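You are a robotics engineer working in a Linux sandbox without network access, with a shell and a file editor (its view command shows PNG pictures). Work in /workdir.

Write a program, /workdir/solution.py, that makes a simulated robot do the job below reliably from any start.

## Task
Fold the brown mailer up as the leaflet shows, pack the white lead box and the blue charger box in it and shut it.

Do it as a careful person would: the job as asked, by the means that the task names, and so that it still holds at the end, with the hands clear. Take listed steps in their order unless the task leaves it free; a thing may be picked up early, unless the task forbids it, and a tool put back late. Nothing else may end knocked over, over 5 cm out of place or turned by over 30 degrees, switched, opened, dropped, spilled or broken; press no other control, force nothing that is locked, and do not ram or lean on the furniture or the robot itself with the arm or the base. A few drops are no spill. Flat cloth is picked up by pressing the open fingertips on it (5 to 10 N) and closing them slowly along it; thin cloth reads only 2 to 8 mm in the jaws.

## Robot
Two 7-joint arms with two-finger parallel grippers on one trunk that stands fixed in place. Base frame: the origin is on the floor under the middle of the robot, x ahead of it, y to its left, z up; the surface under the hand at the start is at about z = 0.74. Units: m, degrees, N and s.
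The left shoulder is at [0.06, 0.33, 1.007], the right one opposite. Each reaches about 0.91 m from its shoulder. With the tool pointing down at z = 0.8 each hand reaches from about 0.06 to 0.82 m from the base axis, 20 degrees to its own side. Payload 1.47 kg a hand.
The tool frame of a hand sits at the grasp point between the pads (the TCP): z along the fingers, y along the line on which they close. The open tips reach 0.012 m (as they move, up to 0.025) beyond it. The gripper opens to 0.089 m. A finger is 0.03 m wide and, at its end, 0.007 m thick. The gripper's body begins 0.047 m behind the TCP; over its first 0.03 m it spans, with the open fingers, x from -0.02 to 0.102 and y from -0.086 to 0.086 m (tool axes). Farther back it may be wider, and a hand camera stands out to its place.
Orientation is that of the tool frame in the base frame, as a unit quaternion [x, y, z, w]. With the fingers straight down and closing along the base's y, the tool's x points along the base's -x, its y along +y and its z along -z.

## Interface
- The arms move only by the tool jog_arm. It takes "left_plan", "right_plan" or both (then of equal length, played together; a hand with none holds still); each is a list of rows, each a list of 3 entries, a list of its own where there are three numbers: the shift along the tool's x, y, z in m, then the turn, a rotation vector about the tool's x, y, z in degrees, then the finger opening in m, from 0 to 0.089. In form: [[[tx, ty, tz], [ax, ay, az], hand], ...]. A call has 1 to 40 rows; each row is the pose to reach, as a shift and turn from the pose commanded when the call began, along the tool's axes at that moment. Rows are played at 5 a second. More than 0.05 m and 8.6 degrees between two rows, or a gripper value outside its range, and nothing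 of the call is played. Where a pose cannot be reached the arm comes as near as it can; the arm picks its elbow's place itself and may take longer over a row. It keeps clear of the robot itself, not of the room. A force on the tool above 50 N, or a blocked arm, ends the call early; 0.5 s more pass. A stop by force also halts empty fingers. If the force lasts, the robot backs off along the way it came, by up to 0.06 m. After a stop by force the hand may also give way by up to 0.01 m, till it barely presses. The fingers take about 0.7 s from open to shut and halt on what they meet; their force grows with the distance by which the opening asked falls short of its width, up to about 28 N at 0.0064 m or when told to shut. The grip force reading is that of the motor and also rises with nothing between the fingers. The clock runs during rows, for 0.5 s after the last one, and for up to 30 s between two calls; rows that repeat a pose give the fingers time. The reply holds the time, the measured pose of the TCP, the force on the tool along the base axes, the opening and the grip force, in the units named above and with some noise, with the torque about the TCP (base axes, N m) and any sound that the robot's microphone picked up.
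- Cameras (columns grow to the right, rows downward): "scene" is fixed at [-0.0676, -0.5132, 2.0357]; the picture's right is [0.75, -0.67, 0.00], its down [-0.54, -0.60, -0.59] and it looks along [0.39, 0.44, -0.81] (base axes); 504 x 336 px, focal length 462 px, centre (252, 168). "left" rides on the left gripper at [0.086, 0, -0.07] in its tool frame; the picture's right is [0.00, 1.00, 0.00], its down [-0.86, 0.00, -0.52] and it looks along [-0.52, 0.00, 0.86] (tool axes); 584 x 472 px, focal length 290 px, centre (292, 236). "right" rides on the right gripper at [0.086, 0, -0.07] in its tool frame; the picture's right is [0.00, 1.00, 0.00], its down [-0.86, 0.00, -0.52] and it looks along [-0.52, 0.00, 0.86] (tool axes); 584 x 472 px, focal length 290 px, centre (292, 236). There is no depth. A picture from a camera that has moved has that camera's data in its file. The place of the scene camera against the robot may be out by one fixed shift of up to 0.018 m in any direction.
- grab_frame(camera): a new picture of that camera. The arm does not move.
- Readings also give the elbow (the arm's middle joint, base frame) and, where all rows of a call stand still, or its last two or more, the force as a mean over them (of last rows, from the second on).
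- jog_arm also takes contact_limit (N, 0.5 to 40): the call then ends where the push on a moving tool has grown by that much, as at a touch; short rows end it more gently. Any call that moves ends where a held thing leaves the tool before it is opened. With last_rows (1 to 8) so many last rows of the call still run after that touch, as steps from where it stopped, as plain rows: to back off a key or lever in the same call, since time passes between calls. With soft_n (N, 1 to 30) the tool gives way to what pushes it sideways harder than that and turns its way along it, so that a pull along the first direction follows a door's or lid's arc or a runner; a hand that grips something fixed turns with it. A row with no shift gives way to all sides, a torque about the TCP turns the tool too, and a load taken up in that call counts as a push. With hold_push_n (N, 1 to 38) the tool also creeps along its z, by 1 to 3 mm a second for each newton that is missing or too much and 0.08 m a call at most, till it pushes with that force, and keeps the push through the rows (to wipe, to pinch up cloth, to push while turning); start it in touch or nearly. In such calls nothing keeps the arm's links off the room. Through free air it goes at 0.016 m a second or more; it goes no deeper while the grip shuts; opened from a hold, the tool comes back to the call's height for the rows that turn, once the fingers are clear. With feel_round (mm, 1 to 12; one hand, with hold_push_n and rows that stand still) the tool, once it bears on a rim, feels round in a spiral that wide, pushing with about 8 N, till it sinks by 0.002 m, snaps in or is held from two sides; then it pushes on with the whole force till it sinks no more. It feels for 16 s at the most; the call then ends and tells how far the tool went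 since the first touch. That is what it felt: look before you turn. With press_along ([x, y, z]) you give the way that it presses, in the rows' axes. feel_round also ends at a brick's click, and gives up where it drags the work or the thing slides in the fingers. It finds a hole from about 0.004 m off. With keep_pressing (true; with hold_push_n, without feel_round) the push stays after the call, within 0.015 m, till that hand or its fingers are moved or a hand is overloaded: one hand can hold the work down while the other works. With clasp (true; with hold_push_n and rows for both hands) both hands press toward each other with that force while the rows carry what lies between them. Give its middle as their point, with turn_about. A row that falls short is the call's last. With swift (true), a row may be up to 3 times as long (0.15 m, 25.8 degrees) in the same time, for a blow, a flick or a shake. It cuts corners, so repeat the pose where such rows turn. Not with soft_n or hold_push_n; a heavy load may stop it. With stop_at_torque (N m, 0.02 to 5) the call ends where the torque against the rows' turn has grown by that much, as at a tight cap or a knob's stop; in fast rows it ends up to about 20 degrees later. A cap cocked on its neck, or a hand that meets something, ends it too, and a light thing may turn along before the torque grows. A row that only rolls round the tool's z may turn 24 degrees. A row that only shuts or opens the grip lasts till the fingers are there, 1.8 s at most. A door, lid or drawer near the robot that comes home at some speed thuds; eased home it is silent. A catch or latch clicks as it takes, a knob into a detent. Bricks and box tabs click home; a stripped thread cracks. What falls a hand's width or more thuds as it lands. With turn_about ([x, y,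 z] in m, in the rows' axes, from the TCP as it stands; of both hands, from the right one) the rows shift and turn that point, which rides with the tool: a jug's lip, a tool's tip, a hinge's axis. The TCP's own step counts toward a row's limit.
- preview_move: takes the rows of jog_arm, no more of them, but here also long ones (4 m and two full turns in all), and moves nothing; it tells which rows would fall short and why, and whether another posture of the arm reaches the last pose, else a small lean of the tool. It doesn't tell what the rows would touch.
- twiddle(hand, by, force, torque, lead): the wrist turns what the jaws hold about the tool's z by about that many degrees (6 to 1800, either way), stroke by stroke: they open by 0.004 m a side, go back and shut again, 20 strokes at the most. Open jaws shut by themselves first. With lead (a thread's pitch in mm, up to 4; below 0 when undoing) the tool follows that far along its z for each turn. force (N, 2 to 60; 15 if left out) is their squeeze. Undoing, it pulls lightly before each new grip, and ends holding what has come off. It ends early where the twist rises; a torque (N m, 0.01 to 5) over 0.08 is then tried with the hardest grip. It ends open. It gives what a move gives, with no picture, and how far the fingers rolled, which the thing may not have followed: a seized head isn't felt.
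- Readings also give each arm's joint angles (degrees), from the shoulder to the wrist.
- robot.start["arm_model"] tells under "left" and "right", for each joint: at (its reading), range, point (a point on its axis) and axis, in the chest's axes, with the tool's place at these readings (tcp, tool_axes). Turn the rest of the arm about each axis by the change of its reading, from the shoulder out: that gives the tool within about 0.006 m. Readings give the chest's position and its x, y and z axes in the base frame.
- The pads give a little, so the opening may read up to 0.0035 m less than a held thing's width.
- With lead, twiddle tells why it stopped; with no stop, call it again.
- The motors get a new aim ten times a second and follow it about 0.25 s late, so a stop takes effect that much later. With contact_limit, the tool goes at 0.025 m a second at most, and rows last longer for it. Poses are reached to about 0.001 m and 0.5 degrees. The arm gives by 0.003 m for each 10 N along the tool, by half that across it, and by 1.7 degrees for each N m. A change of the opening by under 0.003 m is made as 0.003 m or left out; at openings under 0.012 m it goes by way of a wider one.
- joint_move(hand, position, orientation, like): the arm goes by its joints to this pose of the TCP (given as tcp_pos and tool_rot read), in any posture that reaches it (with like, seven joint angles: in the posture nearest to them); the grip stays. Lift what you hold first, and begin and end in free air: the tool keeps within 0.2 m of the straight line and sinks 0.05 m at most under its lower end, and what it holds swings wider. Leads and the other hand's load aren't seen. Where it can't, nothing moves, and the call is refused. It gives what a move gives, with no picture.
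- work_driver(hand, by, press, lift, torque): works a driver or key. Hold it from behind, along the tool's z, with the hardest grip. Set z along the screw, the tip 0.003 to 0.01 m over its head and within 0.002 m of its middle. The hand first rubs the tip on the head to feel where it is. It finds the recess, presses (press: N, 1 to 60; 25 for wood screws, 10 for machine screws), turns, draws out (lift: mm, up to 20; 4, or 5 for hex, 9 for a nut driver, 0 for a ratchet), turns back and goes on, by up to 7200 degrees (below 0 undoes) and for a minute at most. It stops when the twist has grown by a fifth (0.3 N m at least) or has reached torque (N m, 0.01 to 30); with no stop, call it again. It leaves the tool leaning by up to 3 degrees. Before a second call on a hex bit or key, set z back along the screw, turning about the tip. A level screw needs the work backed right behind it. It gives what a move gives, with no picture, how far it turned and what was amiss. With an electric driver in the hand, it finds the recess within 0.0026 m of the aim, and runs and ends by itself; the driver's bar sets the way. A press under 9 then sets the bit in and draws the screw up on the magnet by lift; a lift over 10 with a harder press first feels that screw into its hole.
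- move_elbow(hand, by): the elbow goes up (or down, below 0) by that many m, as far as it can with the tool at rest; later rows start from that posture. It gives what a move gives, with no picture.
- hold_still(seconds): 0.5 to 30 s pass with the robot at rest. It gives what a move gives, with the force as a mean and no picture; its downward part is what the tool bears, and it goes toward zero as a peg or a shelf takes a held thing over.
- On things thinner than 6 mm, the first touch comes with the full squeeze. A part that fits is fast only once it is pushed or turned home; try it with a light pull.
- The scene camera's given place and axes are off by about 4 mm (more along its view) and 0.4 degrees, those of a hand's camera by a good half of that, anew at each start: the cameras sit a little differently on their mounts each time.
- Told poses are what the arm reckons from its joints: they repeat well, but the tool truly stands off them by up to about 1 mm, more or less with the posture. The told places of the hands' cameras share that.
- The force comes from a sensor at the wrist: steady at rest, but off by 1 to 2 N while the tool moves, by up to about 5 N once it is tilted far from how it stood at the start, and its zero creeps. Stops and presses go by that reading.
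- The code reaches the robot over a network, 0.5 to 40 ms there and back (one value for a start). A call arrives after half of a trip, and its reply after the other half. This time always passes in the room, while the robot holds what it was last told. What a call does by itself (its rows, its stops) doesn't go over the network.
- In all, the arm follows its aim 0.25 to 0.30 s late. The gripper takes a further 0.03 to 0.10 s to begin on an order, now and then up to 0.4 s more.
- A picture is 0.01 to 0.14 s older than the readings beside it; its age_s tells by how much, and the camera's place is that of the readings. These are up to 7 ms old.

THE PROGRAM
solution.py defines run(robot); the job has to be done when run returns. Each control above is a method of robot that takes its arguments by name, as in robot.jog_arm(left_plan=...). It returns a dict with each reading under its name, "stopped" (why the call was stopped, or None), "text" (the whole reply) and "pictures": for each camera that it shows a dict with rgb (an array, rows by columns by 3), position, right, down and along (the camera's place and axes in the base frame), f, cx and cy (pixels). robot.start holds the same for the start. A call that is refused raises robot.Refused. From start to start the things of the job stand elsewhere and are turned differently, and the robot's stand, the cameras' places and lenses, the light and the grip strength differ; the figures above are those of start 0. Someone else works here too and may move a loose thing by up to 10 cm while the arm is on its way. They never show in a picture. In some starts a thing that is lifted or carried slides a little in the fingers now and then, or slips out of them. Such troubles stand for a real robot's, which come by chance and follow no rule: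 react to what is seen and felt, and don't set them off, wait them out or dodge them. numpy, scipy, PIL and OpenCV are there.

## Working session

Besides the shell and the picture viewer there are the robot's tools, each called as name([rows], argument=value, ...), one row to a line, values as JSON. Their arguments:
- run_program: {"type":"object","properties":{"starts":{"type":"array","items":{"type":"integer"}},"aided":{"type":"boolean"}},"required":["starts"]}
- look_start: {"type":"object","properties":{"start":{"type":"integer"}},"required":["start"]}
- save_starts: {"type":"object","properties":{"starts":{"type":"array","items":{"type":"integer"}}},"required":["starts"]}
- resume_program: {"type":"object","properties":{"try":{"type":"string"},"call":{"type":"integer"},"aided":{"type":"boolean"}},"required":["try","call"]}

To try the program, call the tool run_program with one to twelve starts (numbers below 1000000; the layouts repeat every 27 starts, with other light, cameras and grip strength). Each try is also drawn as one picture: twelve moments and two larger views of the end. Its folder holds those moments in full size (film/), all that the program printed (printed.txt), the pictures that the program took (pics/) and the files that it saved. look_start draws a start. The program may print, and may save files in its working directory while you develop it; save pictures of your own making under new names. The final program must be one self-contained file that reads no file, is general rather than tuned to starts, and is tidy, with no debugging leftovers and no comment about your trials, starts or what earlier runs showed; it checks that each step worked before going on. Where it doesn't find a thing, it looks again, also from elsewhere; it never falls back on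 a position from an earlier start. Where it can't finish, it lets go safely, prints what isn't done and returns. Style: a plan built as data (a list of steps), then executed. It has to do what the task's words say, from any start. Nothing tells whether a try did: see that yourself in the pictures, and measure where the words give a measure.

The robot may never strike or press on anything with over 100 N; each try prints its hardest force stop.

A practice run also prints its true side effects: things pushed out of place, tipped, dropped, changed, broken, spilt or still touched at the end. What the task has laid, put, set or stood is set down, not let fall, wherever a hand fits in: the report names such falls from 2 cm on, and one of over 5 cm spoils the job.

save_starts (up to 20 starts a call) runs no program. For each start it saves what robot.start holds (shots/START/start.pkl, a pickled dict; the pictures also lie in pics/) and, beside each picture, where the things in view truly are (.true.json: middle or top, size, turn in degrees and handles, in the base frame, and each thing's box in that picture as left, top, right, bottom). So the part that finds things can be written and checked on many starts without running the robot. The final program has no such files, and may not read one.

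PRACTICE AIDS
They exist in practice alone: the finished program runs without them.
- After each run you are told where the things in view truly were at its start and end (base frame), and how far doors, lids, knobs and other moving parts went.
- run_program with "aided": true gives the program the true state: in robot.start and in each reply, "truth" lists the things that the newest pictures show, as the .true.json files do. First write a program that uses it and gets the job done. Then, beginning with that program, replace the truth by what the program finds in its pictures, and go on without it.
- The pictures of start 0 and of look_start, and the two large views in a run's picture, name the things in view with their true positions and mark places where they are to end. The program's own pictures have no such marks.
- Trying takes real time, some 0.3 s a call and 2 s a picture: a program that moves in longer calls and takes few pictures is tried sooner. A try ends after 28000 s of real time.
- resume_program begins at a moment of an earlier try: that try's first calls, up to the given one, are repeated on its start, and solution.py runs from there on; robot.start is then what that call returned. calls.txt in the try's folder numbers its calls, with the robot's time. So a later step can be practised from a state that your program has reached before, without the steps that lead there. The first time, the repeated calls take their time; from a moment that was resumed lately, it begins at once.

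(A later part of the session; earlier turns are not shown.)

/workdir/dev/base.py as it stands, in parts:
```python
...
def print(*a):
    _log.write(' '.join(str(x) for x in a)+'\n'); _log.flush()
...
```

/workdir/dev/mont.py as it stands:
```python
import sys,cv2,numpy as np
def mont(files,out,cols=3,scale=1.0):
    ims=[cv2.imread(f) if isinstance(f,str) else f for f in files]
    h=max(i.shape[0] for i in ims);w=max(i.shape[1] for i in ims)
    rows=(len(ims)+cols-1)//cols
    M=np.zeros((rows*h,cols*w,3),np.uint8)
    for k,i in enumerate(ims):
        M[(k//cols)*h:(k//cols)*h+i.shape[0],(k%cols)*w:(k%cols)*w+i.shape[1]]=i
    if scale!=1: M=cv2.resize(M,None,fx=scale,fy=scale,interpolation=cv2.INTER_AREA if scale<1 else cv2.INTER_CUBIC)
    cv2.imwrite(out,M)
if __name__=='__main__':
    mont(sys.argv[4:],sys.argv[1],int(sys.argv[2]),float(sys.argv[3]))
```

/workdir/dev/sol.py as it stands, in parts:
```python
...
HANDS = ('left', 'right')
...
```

```bash
cd /workdir && dev/S 1 200; dev/L | sed -n '/== step 12/,/== step 15/p' | cut -c1-210
```

```text
/workdir/runs/065_start0/
10 roll the left inner wall in @311 t660 [422.  -2. -91.] front=87 back=84 lid=-2 fearL=90 bearL=90 outerL=90 topL=88 innerL=92
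11 raise the right side @334 t720 [421.  -2. -91.] back=88 lid=4 outerR=90 topR=22 innerR=4
12 roll the right inner wall in @363 t765 [420.  -4. -92.] fearR=90 bearR=90 topR=93 innerR=87
13 pack the blue charger box @383 t799 [420.  -4. -92.] 
14 pack the white lead box @405 t847 [420.  -4. -92.] 
15 turn in the right wing @429 t879 [419.  -4. -92.] wingR=94
16 turn in the left wing @444 t921 [419.  -3. -92.] wingL=94
17 crease the tuck @462 t956 [419.  -3. -92.] tuck=53
18 shut the lid @474 t1019 [419.  -3. -92.] lid=91 tuck=88
!! The mailer is packed and shut.
== step 12 roll the right inner wall in from call 363
364 t722   r[290.2   0.5 168.5] F[-0.  0.  0.] o0 j[4, 2, 116]  
365 t728 join  r[290.1   0.6 169.7] F[0. 0. 0.] o0 j[14, -7, -141]  
366 t730   r[232.4  19.8 165.3] F[-0. -0. -0.] o68 j[16, 0, -148] outerR=49  
367 t738   |lF[ 2.  0. -0.] r[82.9 20.9 26.2] F[2. 1. 2.] o31 j[13, 14, -70] fearR=90 bearR=90 outerR=90 topR=99 innerR=54  
368 t741   |lF[-4.  0. -0.] r[90.1 19.7 25.6] F[-6.  0.  3.] o24 j[14, 16, -78] topR=96 innerR=66 AT[421.  -4. -92.   0.]  
369 t742   r[90.7 19.6 25.5] F[1. 0. 2.] o23 j[14, 16, -78] topR=91 innerR=73 STOP 
370 t743   |lF[ 2. -0. -0.] r[91.  20.  25.7] F[ 3. -1.  3.] o21 j[14, 16, -78] topR=86 innerR=81  
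371 t746   |lF[ 3.  0. -0.] r[91.6 20.4 25.7] F[ 2.  2. 29.] o19 j[14, 15, -73] topR=80 innerR=89  
372 t747 hold  |lF[ 3.  0. -0.] |rF[ 3.  1. 32.]  
373 t749   |lF[3. 0. 0.] r[91.5 20.  22.7] F[ 2.  2. 28.] o19 j[15, 15, -72]  
374 t751   |lF[ 4. -1.  1.] r[95.5 18.6 16.8] F[ 5.  4. 21.] o10 j[15, 15, -73] topR=74 innerR=106 AT[421.  -2. -91.   0.]  
375 t754   |lF[ 4. -1.  3.] r[95.9 18.  15.5] F[-2. 11. 31.] o10 j[15, 14, -72] topR=82 innerR=98  ['heard: click, click']
376 t755   |lF[ 4. -1.  2.] r[95.9 17.7 15.1] F[ 2.  1. 30.] o10 j[15, 14, -72]  
377 t756 hold  |lF[ 3. -0.  2.] |rF[ 2. -1. 30.] topR=86 innerR=95  
378 t759   |lF[ 3. -0. -0.] r[94.5 16.1 12.6] F[-0.  1. 29.] o13 j[14, 14, -76] front=89 back=89 topR=93 innerR=87  
379 t761   r[94.9 16.2 12.9] F[-0.  0. 29.] o28 j[15, 14, -74] AT[420.  -4. -92.   0.]  
380 t763   r[ 94.4  10.6 103.3] F[ 0. -0. -0.] o28 j[17, 17, -112]  
381 t765   r[ 69.2 -49.9 250.5] F[-0. -0.  0.] o0 j[32, 15, -127]  
## 12 roll the right inner wall in @363 t765 [420.  -4. -92.] fearR=90 bearR=90 topR=93 innerR=87
== step 13 pack the blue charger box from call 383
384 t767   l[ 94.  -26.   44.4] F[-0.  1. -0.] o34 j[25, 10, -112]  
385 t768   l[ 94.  -26.2 110.5] F[-0.  1. -0.] o34 j[29, 10, -127]  
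386 t770   l[290.6   0.4 169.7] F[-0.  0. -0.] o0 j[19, -12, -142]  
387 t771   r[ 70.  -49.9 250.2] F[ 0. -0.  0.] o0 j[32, 15, -126]  
390 t775   r[330.6  62.1  90.6] F[-1.  0. -0.] o89 j[2, 5, -64]  
   box {'name': 'blue charger box', 'centre': [0.471, -0.343, 0.751], 'size': [0.08, 0.048, 0.022], 'yaw': 180.0, 'tilt': 0, 'foot_top_z': [0.74, 0.762]}
392 t776   r[329.3  62.8  38.9] F[-0.  1. -0.] o89 j[2, 4, -58]  
393 t778   r[328.7  62.7   8.8] F[-0.  0.  0.] o89 j[2, 3, -55]  
394 t779   r[328.4  62.5   9.8] F[-1.  0. -1.] o79 j[2, 3, -56] blue[ 471. -341.  180.   14.    0.]  
395 t780   r[328.2  62.2  24.8] F[-0.  0. -1.] o79 j[2, 4, -58] blue[ 471. -341.  180.   29.    0.]  
396 t786   r[-0.6 15.9 92.7] F[-0. -0. -1.] o79 j[21, 24, -106] blue[443.  -4. -93.  97.   1.]  
397 t790   r[ 0.9 16.3 20.3] F[ 0. -0. -0.] o79 j[25, 17, -92] blue[443.  -6. -93.  25.   1.]  
398 t791   r[-0.5 22.8 20.8] F[-0. -0. -0.] o79 j[24, 17, -93] blue[450.  -5. -93.  25.   1.]  
399 t793   r[-0.8 22.7  9.8] F[ 0. -0. -0.] o79 j[25, 17, -92] blue[450.  -5. -92.  14.   0.] STOP 
400 t794   r[ 0.1 22.7  8.6] F[-0. -0. -0.] o85 j[25, 16, -92]  
401 t796   r[ 0.3 22.2 38.6] F[ 0. -0.  0.] o85 j[22, 20, -98]  
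402 t797   r[  0.6  21.8 108.5] F[ 0. -0. -0.] o85 j[18, 26, -110]  
403 t798   r[  0.4  22.8 108.8] F[ 0. -0. -0.] o0 j[18, 26, -112]  
404 t799   r[ -0.6 -24.5 169.6] F[-0. -0.  0.] o0 j[16, 29, -132]  
   box {'name': 'blue charger box', 'centre': [0.45, -0.005, 0.754], 'size': [0.08, 0.048, 0.022], 'yaw': -92.0, 'tilt': 0, 'foot_top_z': [0.743, 0.765]}
## 13 pack the blue charger box @383 t799 [420.  -4. -92.] 
== step 14 pack the white lead box from call 405
406 t802   r[290.1  -0.8 169.2] F[-0.  0.  0.] o0 j[0, 6, -144]  
407 t804   l[ 69.5 -49.9 249.6] F[-0.  0. -0.] o0 j[33, 13, -130]  
410 t806   l[290.5   0.  170.6] F[-0.  0. -0.] o0 j[21, -13, -141]  
411 t812 join  l[290.   -0.2 170.2] F[-0.  0. -0.] o0 j[6, 1, 125]  
412 t815   l[478.5 126.4  89.3] F[-0.  0. -0.] o70 j[-7, -10, 101]  
   box {'name': 'white lead box', 'centre': [0.563, 0.469, 0.749], 'size': [0.115, 0.044, 0.019], 'yaw': 119.0, 'tilt': 0, 'foot_top_z': [0.74, 0.759]}
414 t816   l[476.6 126.2  39.4] F[-0.  1.  0.] o70 j[-7, -9, 100]  
415 t818   l[478.1 126.7   8.4] F[-0.  1.  0.] o70 j[-7, -8, 99]  
416 t819   l[478.5 127.1   8.6] F[-0.  0. -0.] o44 j[-7, -9, 99] whit[563. 470. 119.  11.   0.]  
417 t820   l[478.4 126.8  24.1] F[-0.  0. -1.] o44 j[-7, -9, 100] whit[563. 470. 119.  27.   0.]  
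418 t827   l[ -0.4 -19.   90.7] F[-0.  1. -0.] o44 j[23, 22, 136] whit[401.  -3.  88.  94.   0.]  
419 t830   l[  0.8 -19.7  35.2] F[-0.  0. -1.] o44 j[25, 20, 139] whit[400.  -2.  88.  38.   0.]  
420 t830   l[ -0.5 -18.1  34.8] F[-0.  0. -1.] o44 j[25, 20, 140] whit[402.  -3.  88.  38.   0.]  
421 t832   l[ -0.5 -18.1  27.7] F[-0.  1. -1.] o44 j[25, 20, 140] whit[402.  -3.  88.  31.   0.]  
422 t833   l[ -0.5 -18.4  27.4] F[-1.  1. -0.] o49 j[25, 19, 140] whit[401.  -3.  88.  12.   0.]  
423 t834   l[ -0.7 -19.1  57. ] F[-1.  1. -0.] o49 j[24, 20, 138]  
424 t835   l[ -0.7 -19.7 126.9] F[-0.  0. -1.] o49 j[23, 22, 135]  
425 t836   l[ -0.9 -19.6 127.1] F[-0.  1. -0.] o0 j[23, 22, 135]  
426 t839   l[290.9  -0.8 169.7] F[-0.  1. -0.] o0 j[6, 1, 94]  
427 t844 join  l[290.3  -0.2 169.8] F[-0.  1. -0.] o0 j[16, -9, -143]  
428 t847   l[ -1.  -24.1 169.9] F[-1.  1.  0.] o0 j[34, 11, -136]  
   box {'name': 'white lead box', 'centre': [0.401, -0.003, 0.752], 'size': [0.115, 0.044, 0.019], 'yaw': 88.0, 'tilt': 0, 'foot_top_z': [0.743, 0.762]}
## 14 pack the white lead box @405 t847 [420.  -4. -92.] 
== step 15 turn in the right wing from call 429
```

View /workdir/runs/065_start0/film.png

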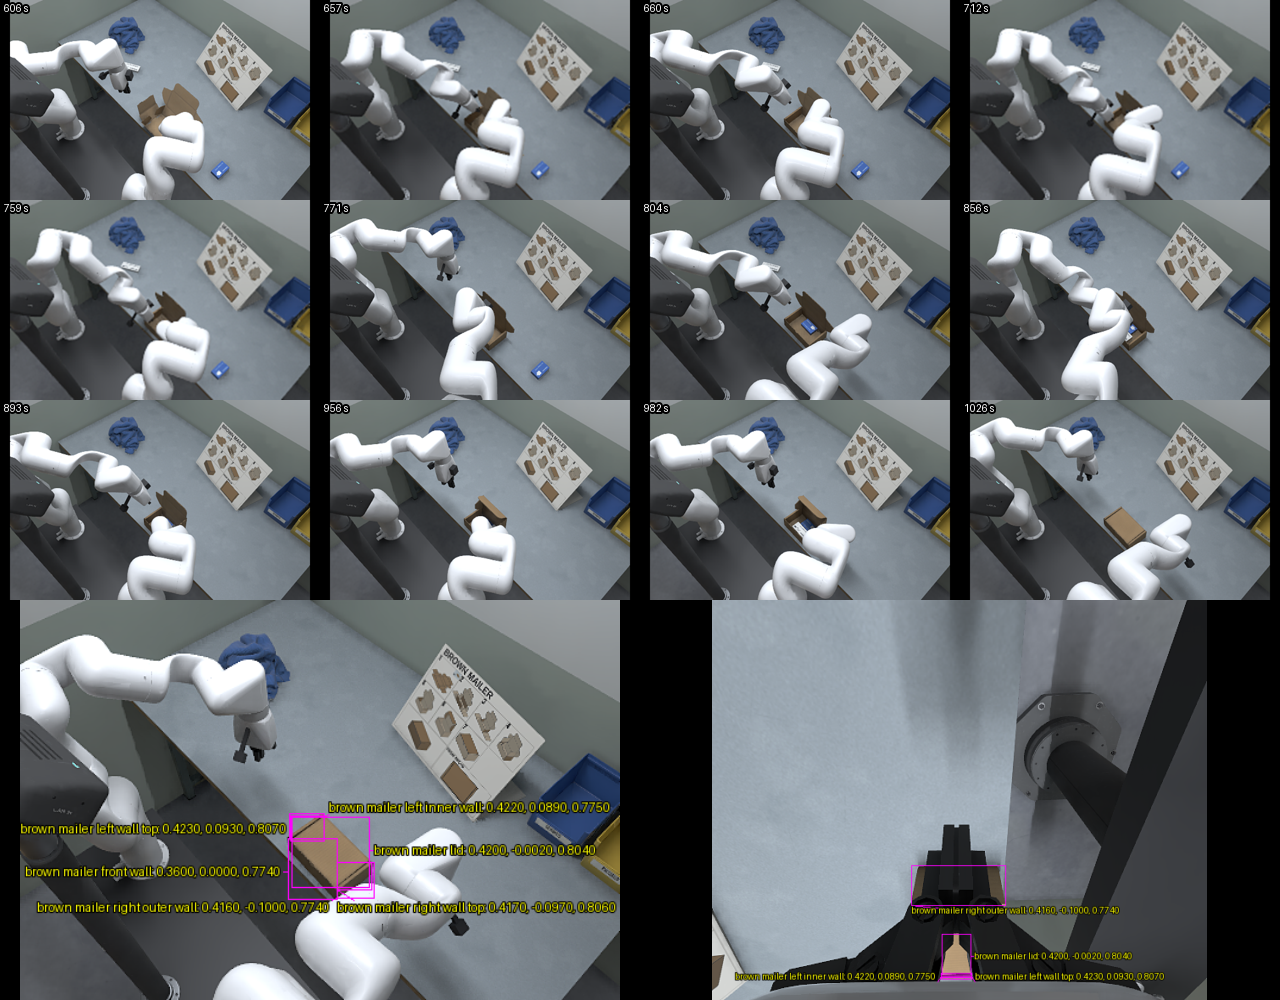

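```bash
cd /workdir && cat > dev/looks.py <<'EOF'
import pickle,glob,cv2,numpy as np,sys
sys.path.insert(0,'/workdir/dev')
from mont import mont
def load(f):
    d=pickle.load(open(f,'rb'))
    for p in d['pics']: p['rgb']=cv2.imdecode(p.pop('png'),1)
    d['file']=f
    return d
def looks(run): return [load(f) for f in sorted(glob.glob(f'/workdir/runs/{run}*/look*.pkl'))]
def label(im,t):
    im=np.ascontiguousarray(im); cv2.putText(im,t,(5,22),0,.7,(0,255,255),2); return im
if __name__=='__main__':
    L=looks(sys.argv[1]); a,b=int(sys.argv[2]),int(sys.argv[3])
    ims=[label(d['pics'][0]['rgb'][...,::-1],f"{i} {d['kind']} {d['step'][:28]}") for i,d in enumerate(L)][a:b]
    mont(ims,'/tmp/m.png',4,float(sys.argv[4]) if len(sys.argv)>4 else .66)
EOF
python3 dev/looks.py 065 0 20; python3 -c "
import sys; sys.path.insert(0,'dev')
from looks import *
for r in ('060','065'):
  for i,d in enumerate(looks(r)): print(r,i,d['kind'],d['step'],len(d['pics']),d['extra'],list(d['holds']))
"
```

```text
060 0 all find the mailer and the boxes 4 None []
060 1 box make room on the right 1 ('blue charger box', 0) []
060 2 box make room on the right 1 ('blue charger box', 0) []
060 3 card lay the blank square 2 [] []
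060 4 card lay the blank square 2 [] []
060 5 card raise the front wall 2 [] []
060 6 card raise the front wall 2 [] ['left']
060 7 card raise the front wall 2 ['front'] ['left']
060 8 card lift the back wall 2 [] []
060 9 card lift the back wall 2 [] ['left']
060 10 card lift the back wall 2 ['back'] ['left']
060 11 card raise the back wall 2 [] []
060 12 card raise the back wall 2 [] ['left']
060 13 card raise the back wall 2 ['back'] ['left']
060 14 card turn in the right back ear 2 [] []
060 15 card turn in the right back ear 2 [] ['left']
060 16 card turn in the right back ear 2 ['back ear right'] ['left']
060 17 card turn in the right front ear 2 [] ['left']
060 18 card turn in the right front ear 2 ['front ear right'] ['left']
060 19 card turn in the left back ear 2 [] []
060 20 card turn in the left back ear 2 [] ['right']
060 21 card turn in the left back ear 2 ['back ear left'] ['right']
060 22 card turn in the left front ear 2 [] ['right']
060 23 card turn in the left front ear 2 ['front ear left'] ['right']
060 24 card raise the left side 2 [] ['right']
060 25 card raise the left side 2 ['outer left'] ['right']
060 26 card roll the left inner wall in 2 [] []
060 27 card roll the left inner wall in 2 ['front', 'back'] []
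060 28 card roll the left inner wall in 2 [] ['right']
060 29 card roll the left inner wall in 2 ['outer left', 'top left', 'inner left'] ['right']
060 30 card raise the right side 2 [] []
065 0 card roll the left inner wall in 2 [] ['right']
065 1 card roll the left inner wall in 2 ['outer left', 'top left', 'inner left'] ['right']
065 2 card raise the right side 2 [] ['left']
065 3 card raise the right side 2 ['outer right'] ['left']
065 4 card roll the right inner wall in 2 ['outer right', 'top right', 'inner right'] ['left']
065 5 card pack the blue charger box 2 [] []
065 6 box pack the blue charger box 1 ('blue charger box', 0) []
065 7 box pack the blue charger box 1 ('blue charger box', 3.0) []
065 8 card pack the white lead box 2 [] []
065 9 box pack the white lead box 1 ('white lead box', 0) []
065 10 box pack the white lead box 1 ('white lead box', 3.0) []
065 11 card turn in the right wing 2 [] ['left']
065 12 card turn in the right wing 2 ['wing right'] ['left']
065 13 card turn in the left wing 2 [] ['right']
065 14 card turn in the left wing 2 ['wing left'] ['right']
065 15 card crease the tuck 2 ['tuck'] ['right']
065 16 card shut the lid 2 [] ['right']
065 17 card shut the lid 2 ['lid', 'tuck'] ['right']
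```

View /tmp/m.png

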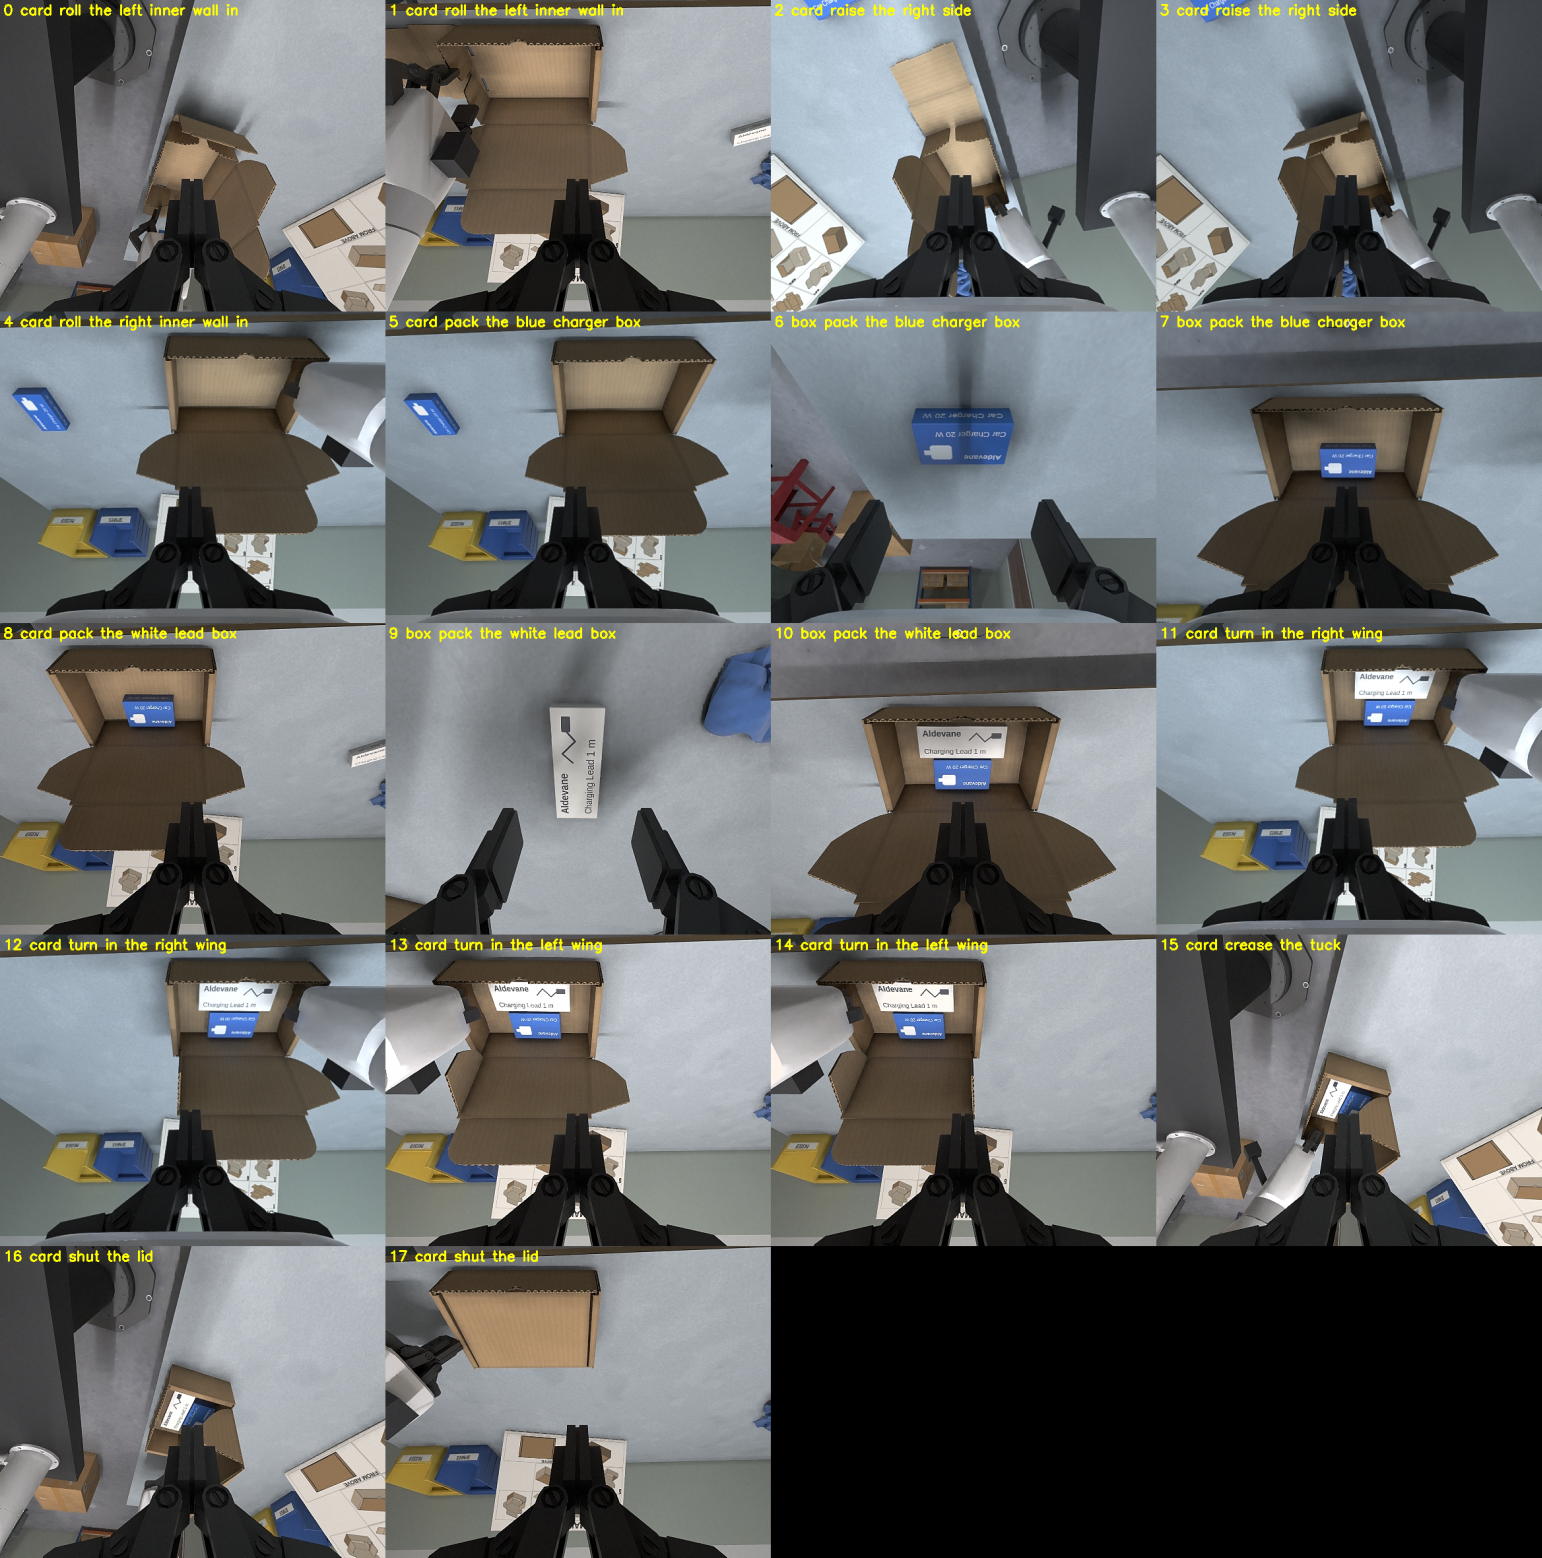

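```bash
cd /workdir && python3 -c "
import sys; sys.path.insert(0,'dev')
from looks import *
L=looks('060')
sel=[(0,0),(0,1),(0,2),(0,3),(4,0),(4,1),(7,0),(10,0),(13,0),(13,1),(18,0),(18,1)]
mont([label(L[i]['pics'][k]['rgb'][...,::-1],f'{i}.{k} '+L[i]['step'][:25]) for i,k in sel],'/tmp/m.png',4,.66)
import json
mont([f'shots/{s}/pics/000_scene.png' for s in range(12)],'/tmp/m2.png',4,.62)
for s in range(14):
    T={t['name']:t for t in json.load(open(f'shots/{s}/pics/000_scene.true.json'))['things']}
    print(s,[(n[:5],T[n]['centre'],T[n]['size'],T[n]['yaw']) for n in ('brown mailer','white lead box','blue charger box') if n in T])
"
```

```text
0 [('brown', [0.494, 0.072, 0.741], [0.196, 0.118, 0.003], -79.0), ('white', [0.563, 0.469, 0.749], [0.115, 0.044, 0.019], 119.0), ('blue ', [0.595, -0.254, 0.751], [0.08, 0.048, 0.022], 138.0)]
1 [('brown', [0.419, -0.012, 0.741], [0.196, 0.118, 0.003], -123.0), ('white', [0.473, 0.291, 0.749], [0.115, 0.044, 0.019], 29.0), ('blue ', [0.47, -0.399, 0.751], [0.08, 0.048, 0.022], -48.0)]
2 [('brown', [0.397, -0.091, 0.741], [0.196, 0.118, 0.003], -68.0), ('white', [0.44, 0.238, 0.749], [0.115, 0.044, 0.019], -51.0), ('blue ', [0.408, -0.439, 0.751], [0.08, 0.048, 0.022], -56.0)]
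3 [('brown', [0.512, 0.141, 0.741], [0.196, 0.118, 0.003], -94.0), ('white', [0.621, 0.362, 0.749], [0.115, 0.044, 0.019], -108.0), ('blue ', [0.564, -0.291, 0.751], [0.08, 0.048, 0.022], 116.0)]
4 [('brown', [0.456, 0.027, 0.741], [0.196, 0.118, 0.003], -82.0), ('white', [0.549, 0.334, 0.749], [0.115, 0.044, 0.019], 73.0), ('blue ', [0.518, -0.284, 0.751], [0.08, 0.048, 0.022], -81.0)]
5 [('brown', [0.373, 0.09, 0.741], [0.196, 0.118, 0.003], -122.0), ('white', [0.482, 0.393, 0.749], [0.115, 0.044, 0.019], -122.0), ('blue ', [0.532, -0.279, 0.751], [0.08, 0.048, 0.022], 45.0)]
6 [('brown', [0.501, 0.069, 0.741], [0.196, 0.118, 0.003], -144.0), ('white', [0.486, 0.448, 0.749], [0.115, 0.044, 0.019], -12.0), ('blue ', [0.496, -0.311, 0.751], [0.08, 0.048, 0.022], -33.0)]
7 [('brown', [0.422, -0.045, 0.741], [0.196, 0.118, 0.003], -159.0), ('white', [0.507, 0.277, 0.749], [0.115, 0.044, 0.019], -49.0), ('blue ', [0.501, -0.43, 0.751], [0.08, 0.048, 0.022], -142.0)]
8 [('brown', [0.515, 0.008, 0.741], [0.196, 0.118, 0.003], -46.0), ('white', [0.597, 0.399, 0.749], [0.115, 0.044, 0.019], -165.0), ('blue ', [0.588, -0.284, 0.751], [0.08, 0.048, 0.022], -17.0)]
9 [('brown', [0.462, 0.18, 0.741], [0.196, 0.118, 0.003], -65.0), ('white', [0.55, 0.449, 0.749], [0.115, 0.044, 0.019], -109.0), ('blue ', [0.555, -0.199, 0.751], [0.08, 0.048, 0.022], -104.0)]
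10 [('brown', [0.504, -0.1, 0.741], [0.196, 0.118, 0.003], -74.0), ('white', [0.578, 0.186, 0.749], [0.115, 0.044, 0.019], 85.0), ('blue ', [0.528, -0.473, 0.751], [0.08, 0.048, 0.022], -63.0)]
11 [('brown', [0.378, 0.137, 0.741], [0.196, 0.118, 0.003], -78.0), ('white', [0.504, 0.447, 0.749], [0.115, 0.044, 0.019], 14.0), ('blue ', [0.496, -0.321, 0.751], [0.08, 0.048, 0.022], 92.0)]
12 [('brown', [0.496, -0.076, 0.741], [0.196, 0.118, 0.003], -81.0), ('white', [0.562, 0.268, 0.749], [0.115, 0.044, 0.019], -23.0), ('blue ', [0.57, -0.411, 0.751], [0.08, 0.048, 0.022], 78.0)]
13 [('brown', [0.38, 0.121, 0.741], [0.196, 0.118, 0.003], -82.0), ('white', [0.485, 0.462, 0.749], [0.115, 0.044, 0.019], 62.0), ('blue ', [0.511, -0.268, 0.751], [0.08, 0.048, 0.022], -2.0)]
```

View /tmp/m.png

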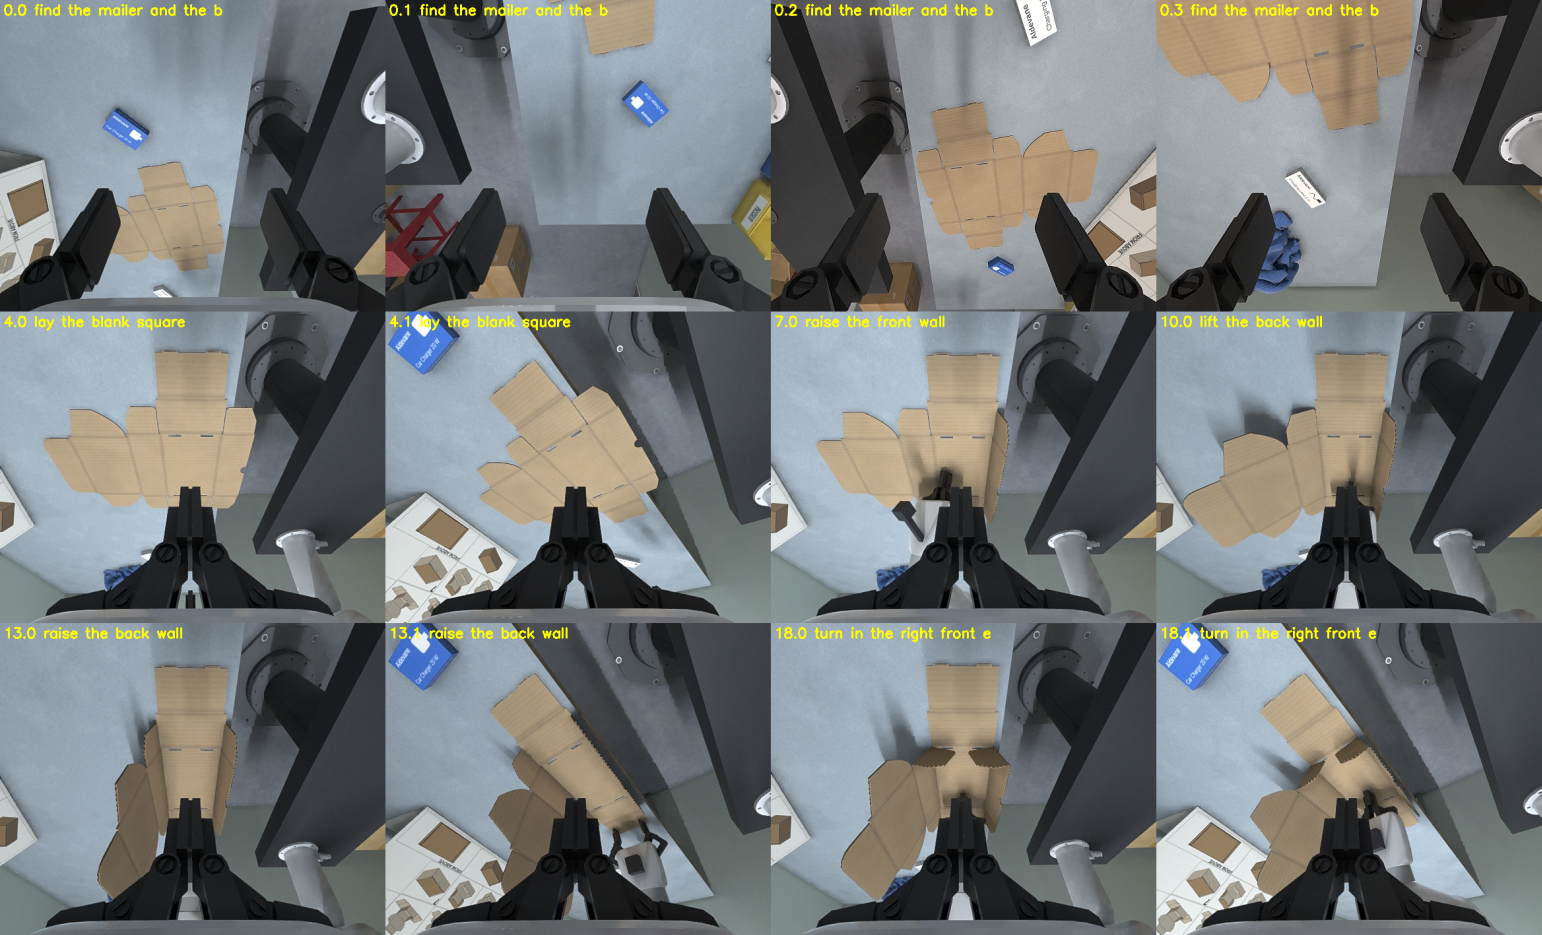

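View /tmp/m2.png

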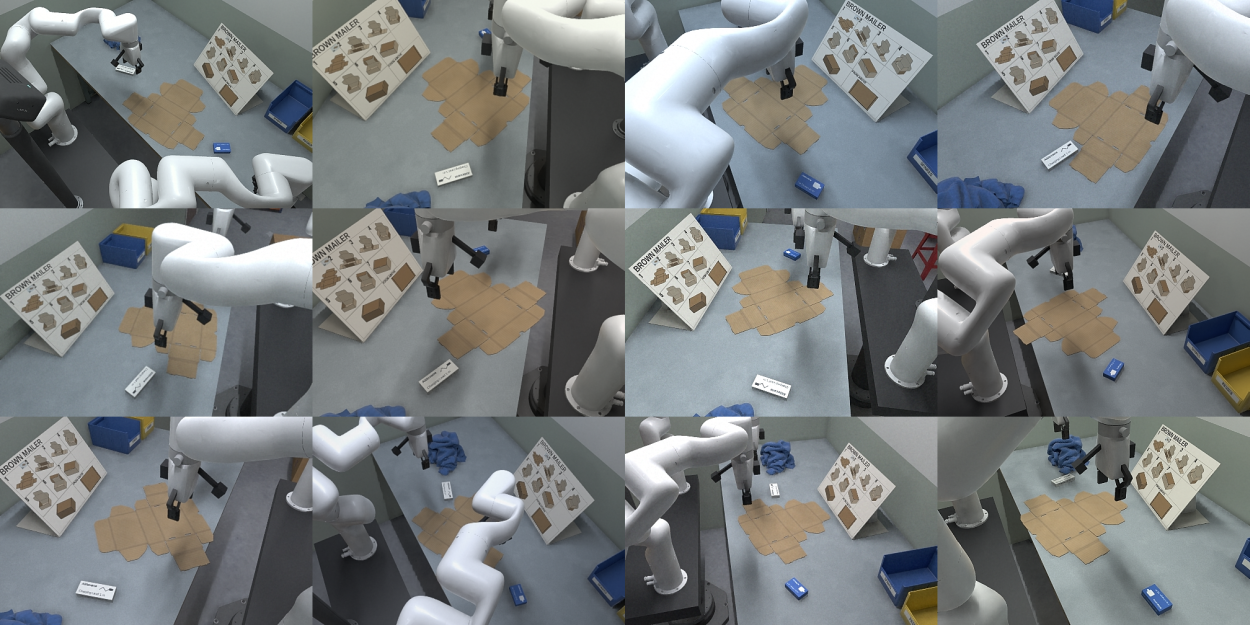

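```bash
cd /workdir && python3 -c "
import sys,pickle; sys.path.insert(0,'dev')
from looks import *
from sol import *
np.set_printoptions(precision=3,suppress=True,linewidth=200)
for s in range(14):
    st=pickle.load(open(f'shots/{s}/start.pkl','rb')); o=[]
    for h in HANDS:
        p=st['pictures'][h]; R=Rotation.from_quat(st[h+'_tool_rot']).as_matrix()
        rgb=cv2.blur(np.array(p['rgb'],'f4'),(3,3))[:260].reshape(-1,3); c=(rgb[:,0]-rgb[:,2])/(rgb.sum(1)+15)
        g=np.median(rgb[(abs(c)<.11)&(rgb.sum(1)>270)],0); w=rgb/g*150; c2=(w[:,0]-w[:,2])/(w.sum(1)+15); k=c2>.12
        o+=[(R.T@(np.array(p['position'])-st[h+'_tcp_pos'])*1000).round(),round(p['f']),p['cx'],p['cy'],g.round(),np.percentile(c2[k],[10,50,90]) if k.sum()>3000 else '-',np.percentile(((w[:,1]-w[:,2])/(w[:,0]-w[:,2]+1e-3))[k],50).round(2) if k.sum()>3000 else '-']
    print(s,*o, (R.T@p['along']))
L=looks('060'); d=L[7]; print(d['pics'][0]['position'],d['pics'][0]['along'],d['T']['brown mailer'])
"; sed -n 1,60p dev/geo.py; cat dev/t4.py
```

```text
0 [ 84.  -0. -71.] 290 292.0 236.0 [135. 139. 143.] [0.143 0.149 0.153] 0.51 [ 85.  -1. -70.] 290 292.0 236.0 [115. 122. 131.] - - [-0.516  0.001  0.857]
1 [ 85.  -0. -71.] 290 292.0 236.0 [161. 168. 174.] [0.139 0.145 0.15 ] 0.51 [ 86.  -1. -70.] 290 292.0 236.0 [124. 130. 134.] [0.143 0.149 0.153] 0.52 [-0.517  0.     0.856]
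2 [ 85.   0. -71.] 290 292.0 236.0 [132. 135. 122.] - - [ 85.  -1. -70.] 290 292.0 236.0 [115. 125. 128.] - - [-0.517 -0.     0.856]
3 [ 85.  -0. -71.] 290 292.0 236.0 [164. 168. 141.] - - [ 85.  -1. -70.] 290 292.0 236.0 [128. 135. 140.] [0.142 0.148 0.152] 0.51 [-0.517 -0.001  0.856]
4 [ 85.  -0. -71.] 290 292.0 236.0 [138. 139. 136.] - - [ 86.  -1. -70.] 290 292.0 236.0 [136. 144. 133.] - - [-0.517 -0.002  0.856]
5 [ 85.  -0. -71.] 290 292.0 236.0 [127. 134. 135.] [0.126 0.132 0.137] 0.57 [ 85.  -1. -70.] 290 292.0 236.0 [131. 136. 123.] - - [-0.515 -0.002  0.857]
6 [ 84.  -0. -71.] 290 292.0 236.0 [127. 132. 136.] [0.126 0.131 0.135] 0.56 [ 85.  -1. -70.] 290 292.0 236.0 [135. 136. 119.] - - [-0.518 -0.     0.855]
7 [ 85.   0. -71.] 290 292.0 236.0 [137. 136. 128.] - - [ 86.  -1. -70.] 290 292.0 236.0 [142. 148. 135.] - - [-0.518 -0.001  0.855]
8 [ 85.  -0. -71.] 290 292.0 236.0 [141. 143. 146.] [0.122 0.125 0.13 ] 0.58 [ 85.  -1. -70.] 290 292.0 236.0 [125. 124. 117.] - - [-0.519 -0.     0.855]
9 [ 85.  -0. -71.] 290 292.0 236.0 [155. 162. 172.] [0.138 0.143 0.147] 0.52 [ 86.  -1. -70.] 290 292.0 236.0 [130. 136. 141.] [0.144 0.149 0.153] 0.52 [-0.517 -0.001  0.856]
10 [ 85.  -0. -71.] 290 292.0 236.0 [130. 138. 142.] [0.141 0.149 0.153] 0.51 [ 85.  -1. -70.] 290 292.0 236.0 [120. 124. 129.] [0.137 0.145 0.149] 0.51 [-0.518 -0.001  0.855]
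11 [ 85.  -0. -71.] 290 292.0 236.0 [126. 132. 132.] [0.146 0.151 0.155] 0.51 [ 85.  -1. -70.] 290 292.0 236.0 [129. 137. 135.] [0.145 0.15  0.154] 0.51 [-0.517  0.     0.856]
12 [ 85.   0. -71.] 290 292.0 236.0 [116. 119. 122.] - - [ 85.  -1. -70.] 290 292.0 236.0 [131. 137. 139.] - - [-0.516 -0.001  0.857]
13 [ 85.  -0. -71.] 290 292.0 236.0 [124. 132. 134.] [0.147 0.152 0.156] 0.51 [ 86.  -1. -70.] 290 292.0 236.0 [134. 137. 138.] [0.12  0.122 0.125] 0.52 [-0.519  0.     0.855]
[ 0.422 -0.307  1.054] [-0.002  0.685 -0.729] {'name': 'brown mailer', 'centre': [0.421, -0.003, 0.741], 'size': [0.196, 0.118, 0.003], 'yaw': -90.0, 'tilt': 0, 'foot_top_z': [0.74, 0.743]}
import numpy as np,cv2
from scipy.spatial.transform import Rotation as Rot
def unit(v):
    v=np.asarray(v,float); return v/np.linalg.norm(v)
def rot(axis,deg): return Rot.from_rotvec(unit(axis)*np.radians(deg)).as_matrix()
def frame(z,x=None,y=None):
    z=unit(z)
    if x is not None:
        x=np.asarray(x,float); x=unit(x-z*(x@z)); y=np.cross(z,x)
    else:
        y=np.asarray(y,float); y=unit(y-z*(y@z)); x=np.cross(y,z)
    return np.column_stack([x,y,z])
def sind(a): return np.sin(np.radians(a))
def cosd(a): return np.cos(np.radians(a))
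def tiplen(o): return 0.012+np.sqrt(0.055**2-(o/2-0.009)**2)-0.04204
def rect(a,b,c,d): return [(a,c),(b,c),(b,d),(a,d)]
PAN={'base':(None,None,None,rect(-98,98,-59,59)),
 'front':('base',(0,-59),(-1,0),rect(-95.3,95.3,-124,-59)),
 'back':('base',(0,59),(1,0),rect(-95.3,95.3,59,123.3)),
 'lid':('back',(0,123.3),(1,0),rect(-88,88,123.3,238.5)),
 'tuck':('lid',(0,238.5),(1,0),[(-83,238.5),(83,238.5),(83,276),(77,290),(62,297),(-62,297),(-77,290),(-83,276)])}
for n,g in (('L',-1),('R',1)):
    m=lambda P:[(g*a,b) for a,b in P]
    PAN['fear'+n]=('front',(g*95.3,0),(0,-g),m([(95.3,-62),(147,-62),(151,-66),(151,-107),(128,-121.5),(95.3,-121.5)]))
    PAN['bear'+n]=('back',(g*95.3,0),(0,-g),m([(95.3,62),(147,62),(151,66),(151,107),(128,121),(95.3,121)]))
    PAN['outer'+n]=('base',(g*98,0),(0,-g),m(rect(98,163.5,-61,61)))
    PAN['top'+n]=('outer'+n,(g*163.5,0),(0,-g),m(rect(163.5,170.5,-57,57)))
    PAN['inner'+n]=('top'+n,(g*170.5,0),(0,-g),m([(170.5,-57),(235,-54),(235,54),(170.5,57)]))
    PAN['wing'+n]=('lid',(g*87.5,0),(0,-g),m([(87.5,125),(100,127),(120,140),(135,158),(145,174),(145,212),(87.5,232)]))
def poses(ang):
    T={}
    for k,(par,piv,ax,poly) in PAN.items():
        if par is None: T[k]=(np.eye(3),np.array([0,0,1.5])); continue
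        R,t=T[par]; r=rot([*ax,0],ang.get(k,0)); p=np.array([*piv,0.])
        T[k]=(R@r,t+R@(p-r@p))
    return T
def pt(ang,k,u,v,w=0):
    R,t=poses(ang)[k]; return R@[u,v,w]+t
def boxpts(lo,hi,d=5):
    g=[np.linspace(a,b,max(2,int(np.ceil((b-a)/d))+1)) for a,b in zip(lo,hi)]
    P=np.stack(np.meshgrid(*g,indexing='ij'),-1); m=np.ones(P.shape[:3],bool); m[1:-1,1:-1,1:-1]=False
    return P[m]
_c={}
def grip(o):
    """points (mm) in tool axes from the middle of the tips; label 0 tip,1 finger,2 rest"""
    o=round(o)
    if o in _c: return _c[o]
    tl=tiplen(o/1000)*1000; h=o/2; A=[];L=[]
    def add(P,l,sym=False):
        A.append(P);L.append(np.full(len(P),l))
        if sym: add(P*[1,-1,1],l)
    add(boxpts((-15,h,-12),(15,h+6,0),3),0,1); add(boxpts((-15,h,-42),(15,h+12.5,-12),4),1,1)
    def bar(a,b,r,xw):
        for t in np.linspace(0,1,9):
            c=np.array(a)*(1-t)+np.array(b)*t; add(boxpts((-xw,c[0]-r,c[1]-r),(xw,c[0]+r,c[1]+r),8),2,1)
    bar((h+9,-44),(h+22,-58),4.5,13); bar((h+9,-46),(20,-76-tl),4,15)
    k=np.interp(o,[0,45,89],[46,68,82]),np.interp(o,[0,45,89],[-38,-48,-66])-tl
    bar((h+24,-59),k,4,8); bar(k,(35,-91-tl),4,8)
    th=np.linspace(0,2*np.pi,40,endpoint=False); sq=lambda c:np.sign(c)*abs(c)**.5
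    for z in np.arange(-43,-151,-6):
import sol,numpy as np
from geo import *
np.set_printoptions(precision=1,suppress=True,linewidth=200)
B={'front':88,'back':84,'fearR':90,'bearR':90,'fearL':90,'bearL':90,'lid':0}
def H(q): return (q[:3],sol.tool_axes(q),q[6])
def mir(q): q=q.copy(); q[0]*=-1; q[3]*=-1; q[5]=540-q[5]; return q
if __name__=='__main__':
  for b,t in ((50,25),(91,45),(90,75),(90,100),(90,130),(90,150),(90,180)):
    a=sol.side_angles(b,t); q=sol.roll_path(b,t)
    print(b,t,q,worst(clear({**B,'outerR':b,'topR':a['top right'],'innerR':a['inner right']},*H(q)),5),round(hh(H(q),H(mir(sol.draw_ears_path(11))))),round(hh(H(q),H(mir(sol.WALL.pose)))))
```

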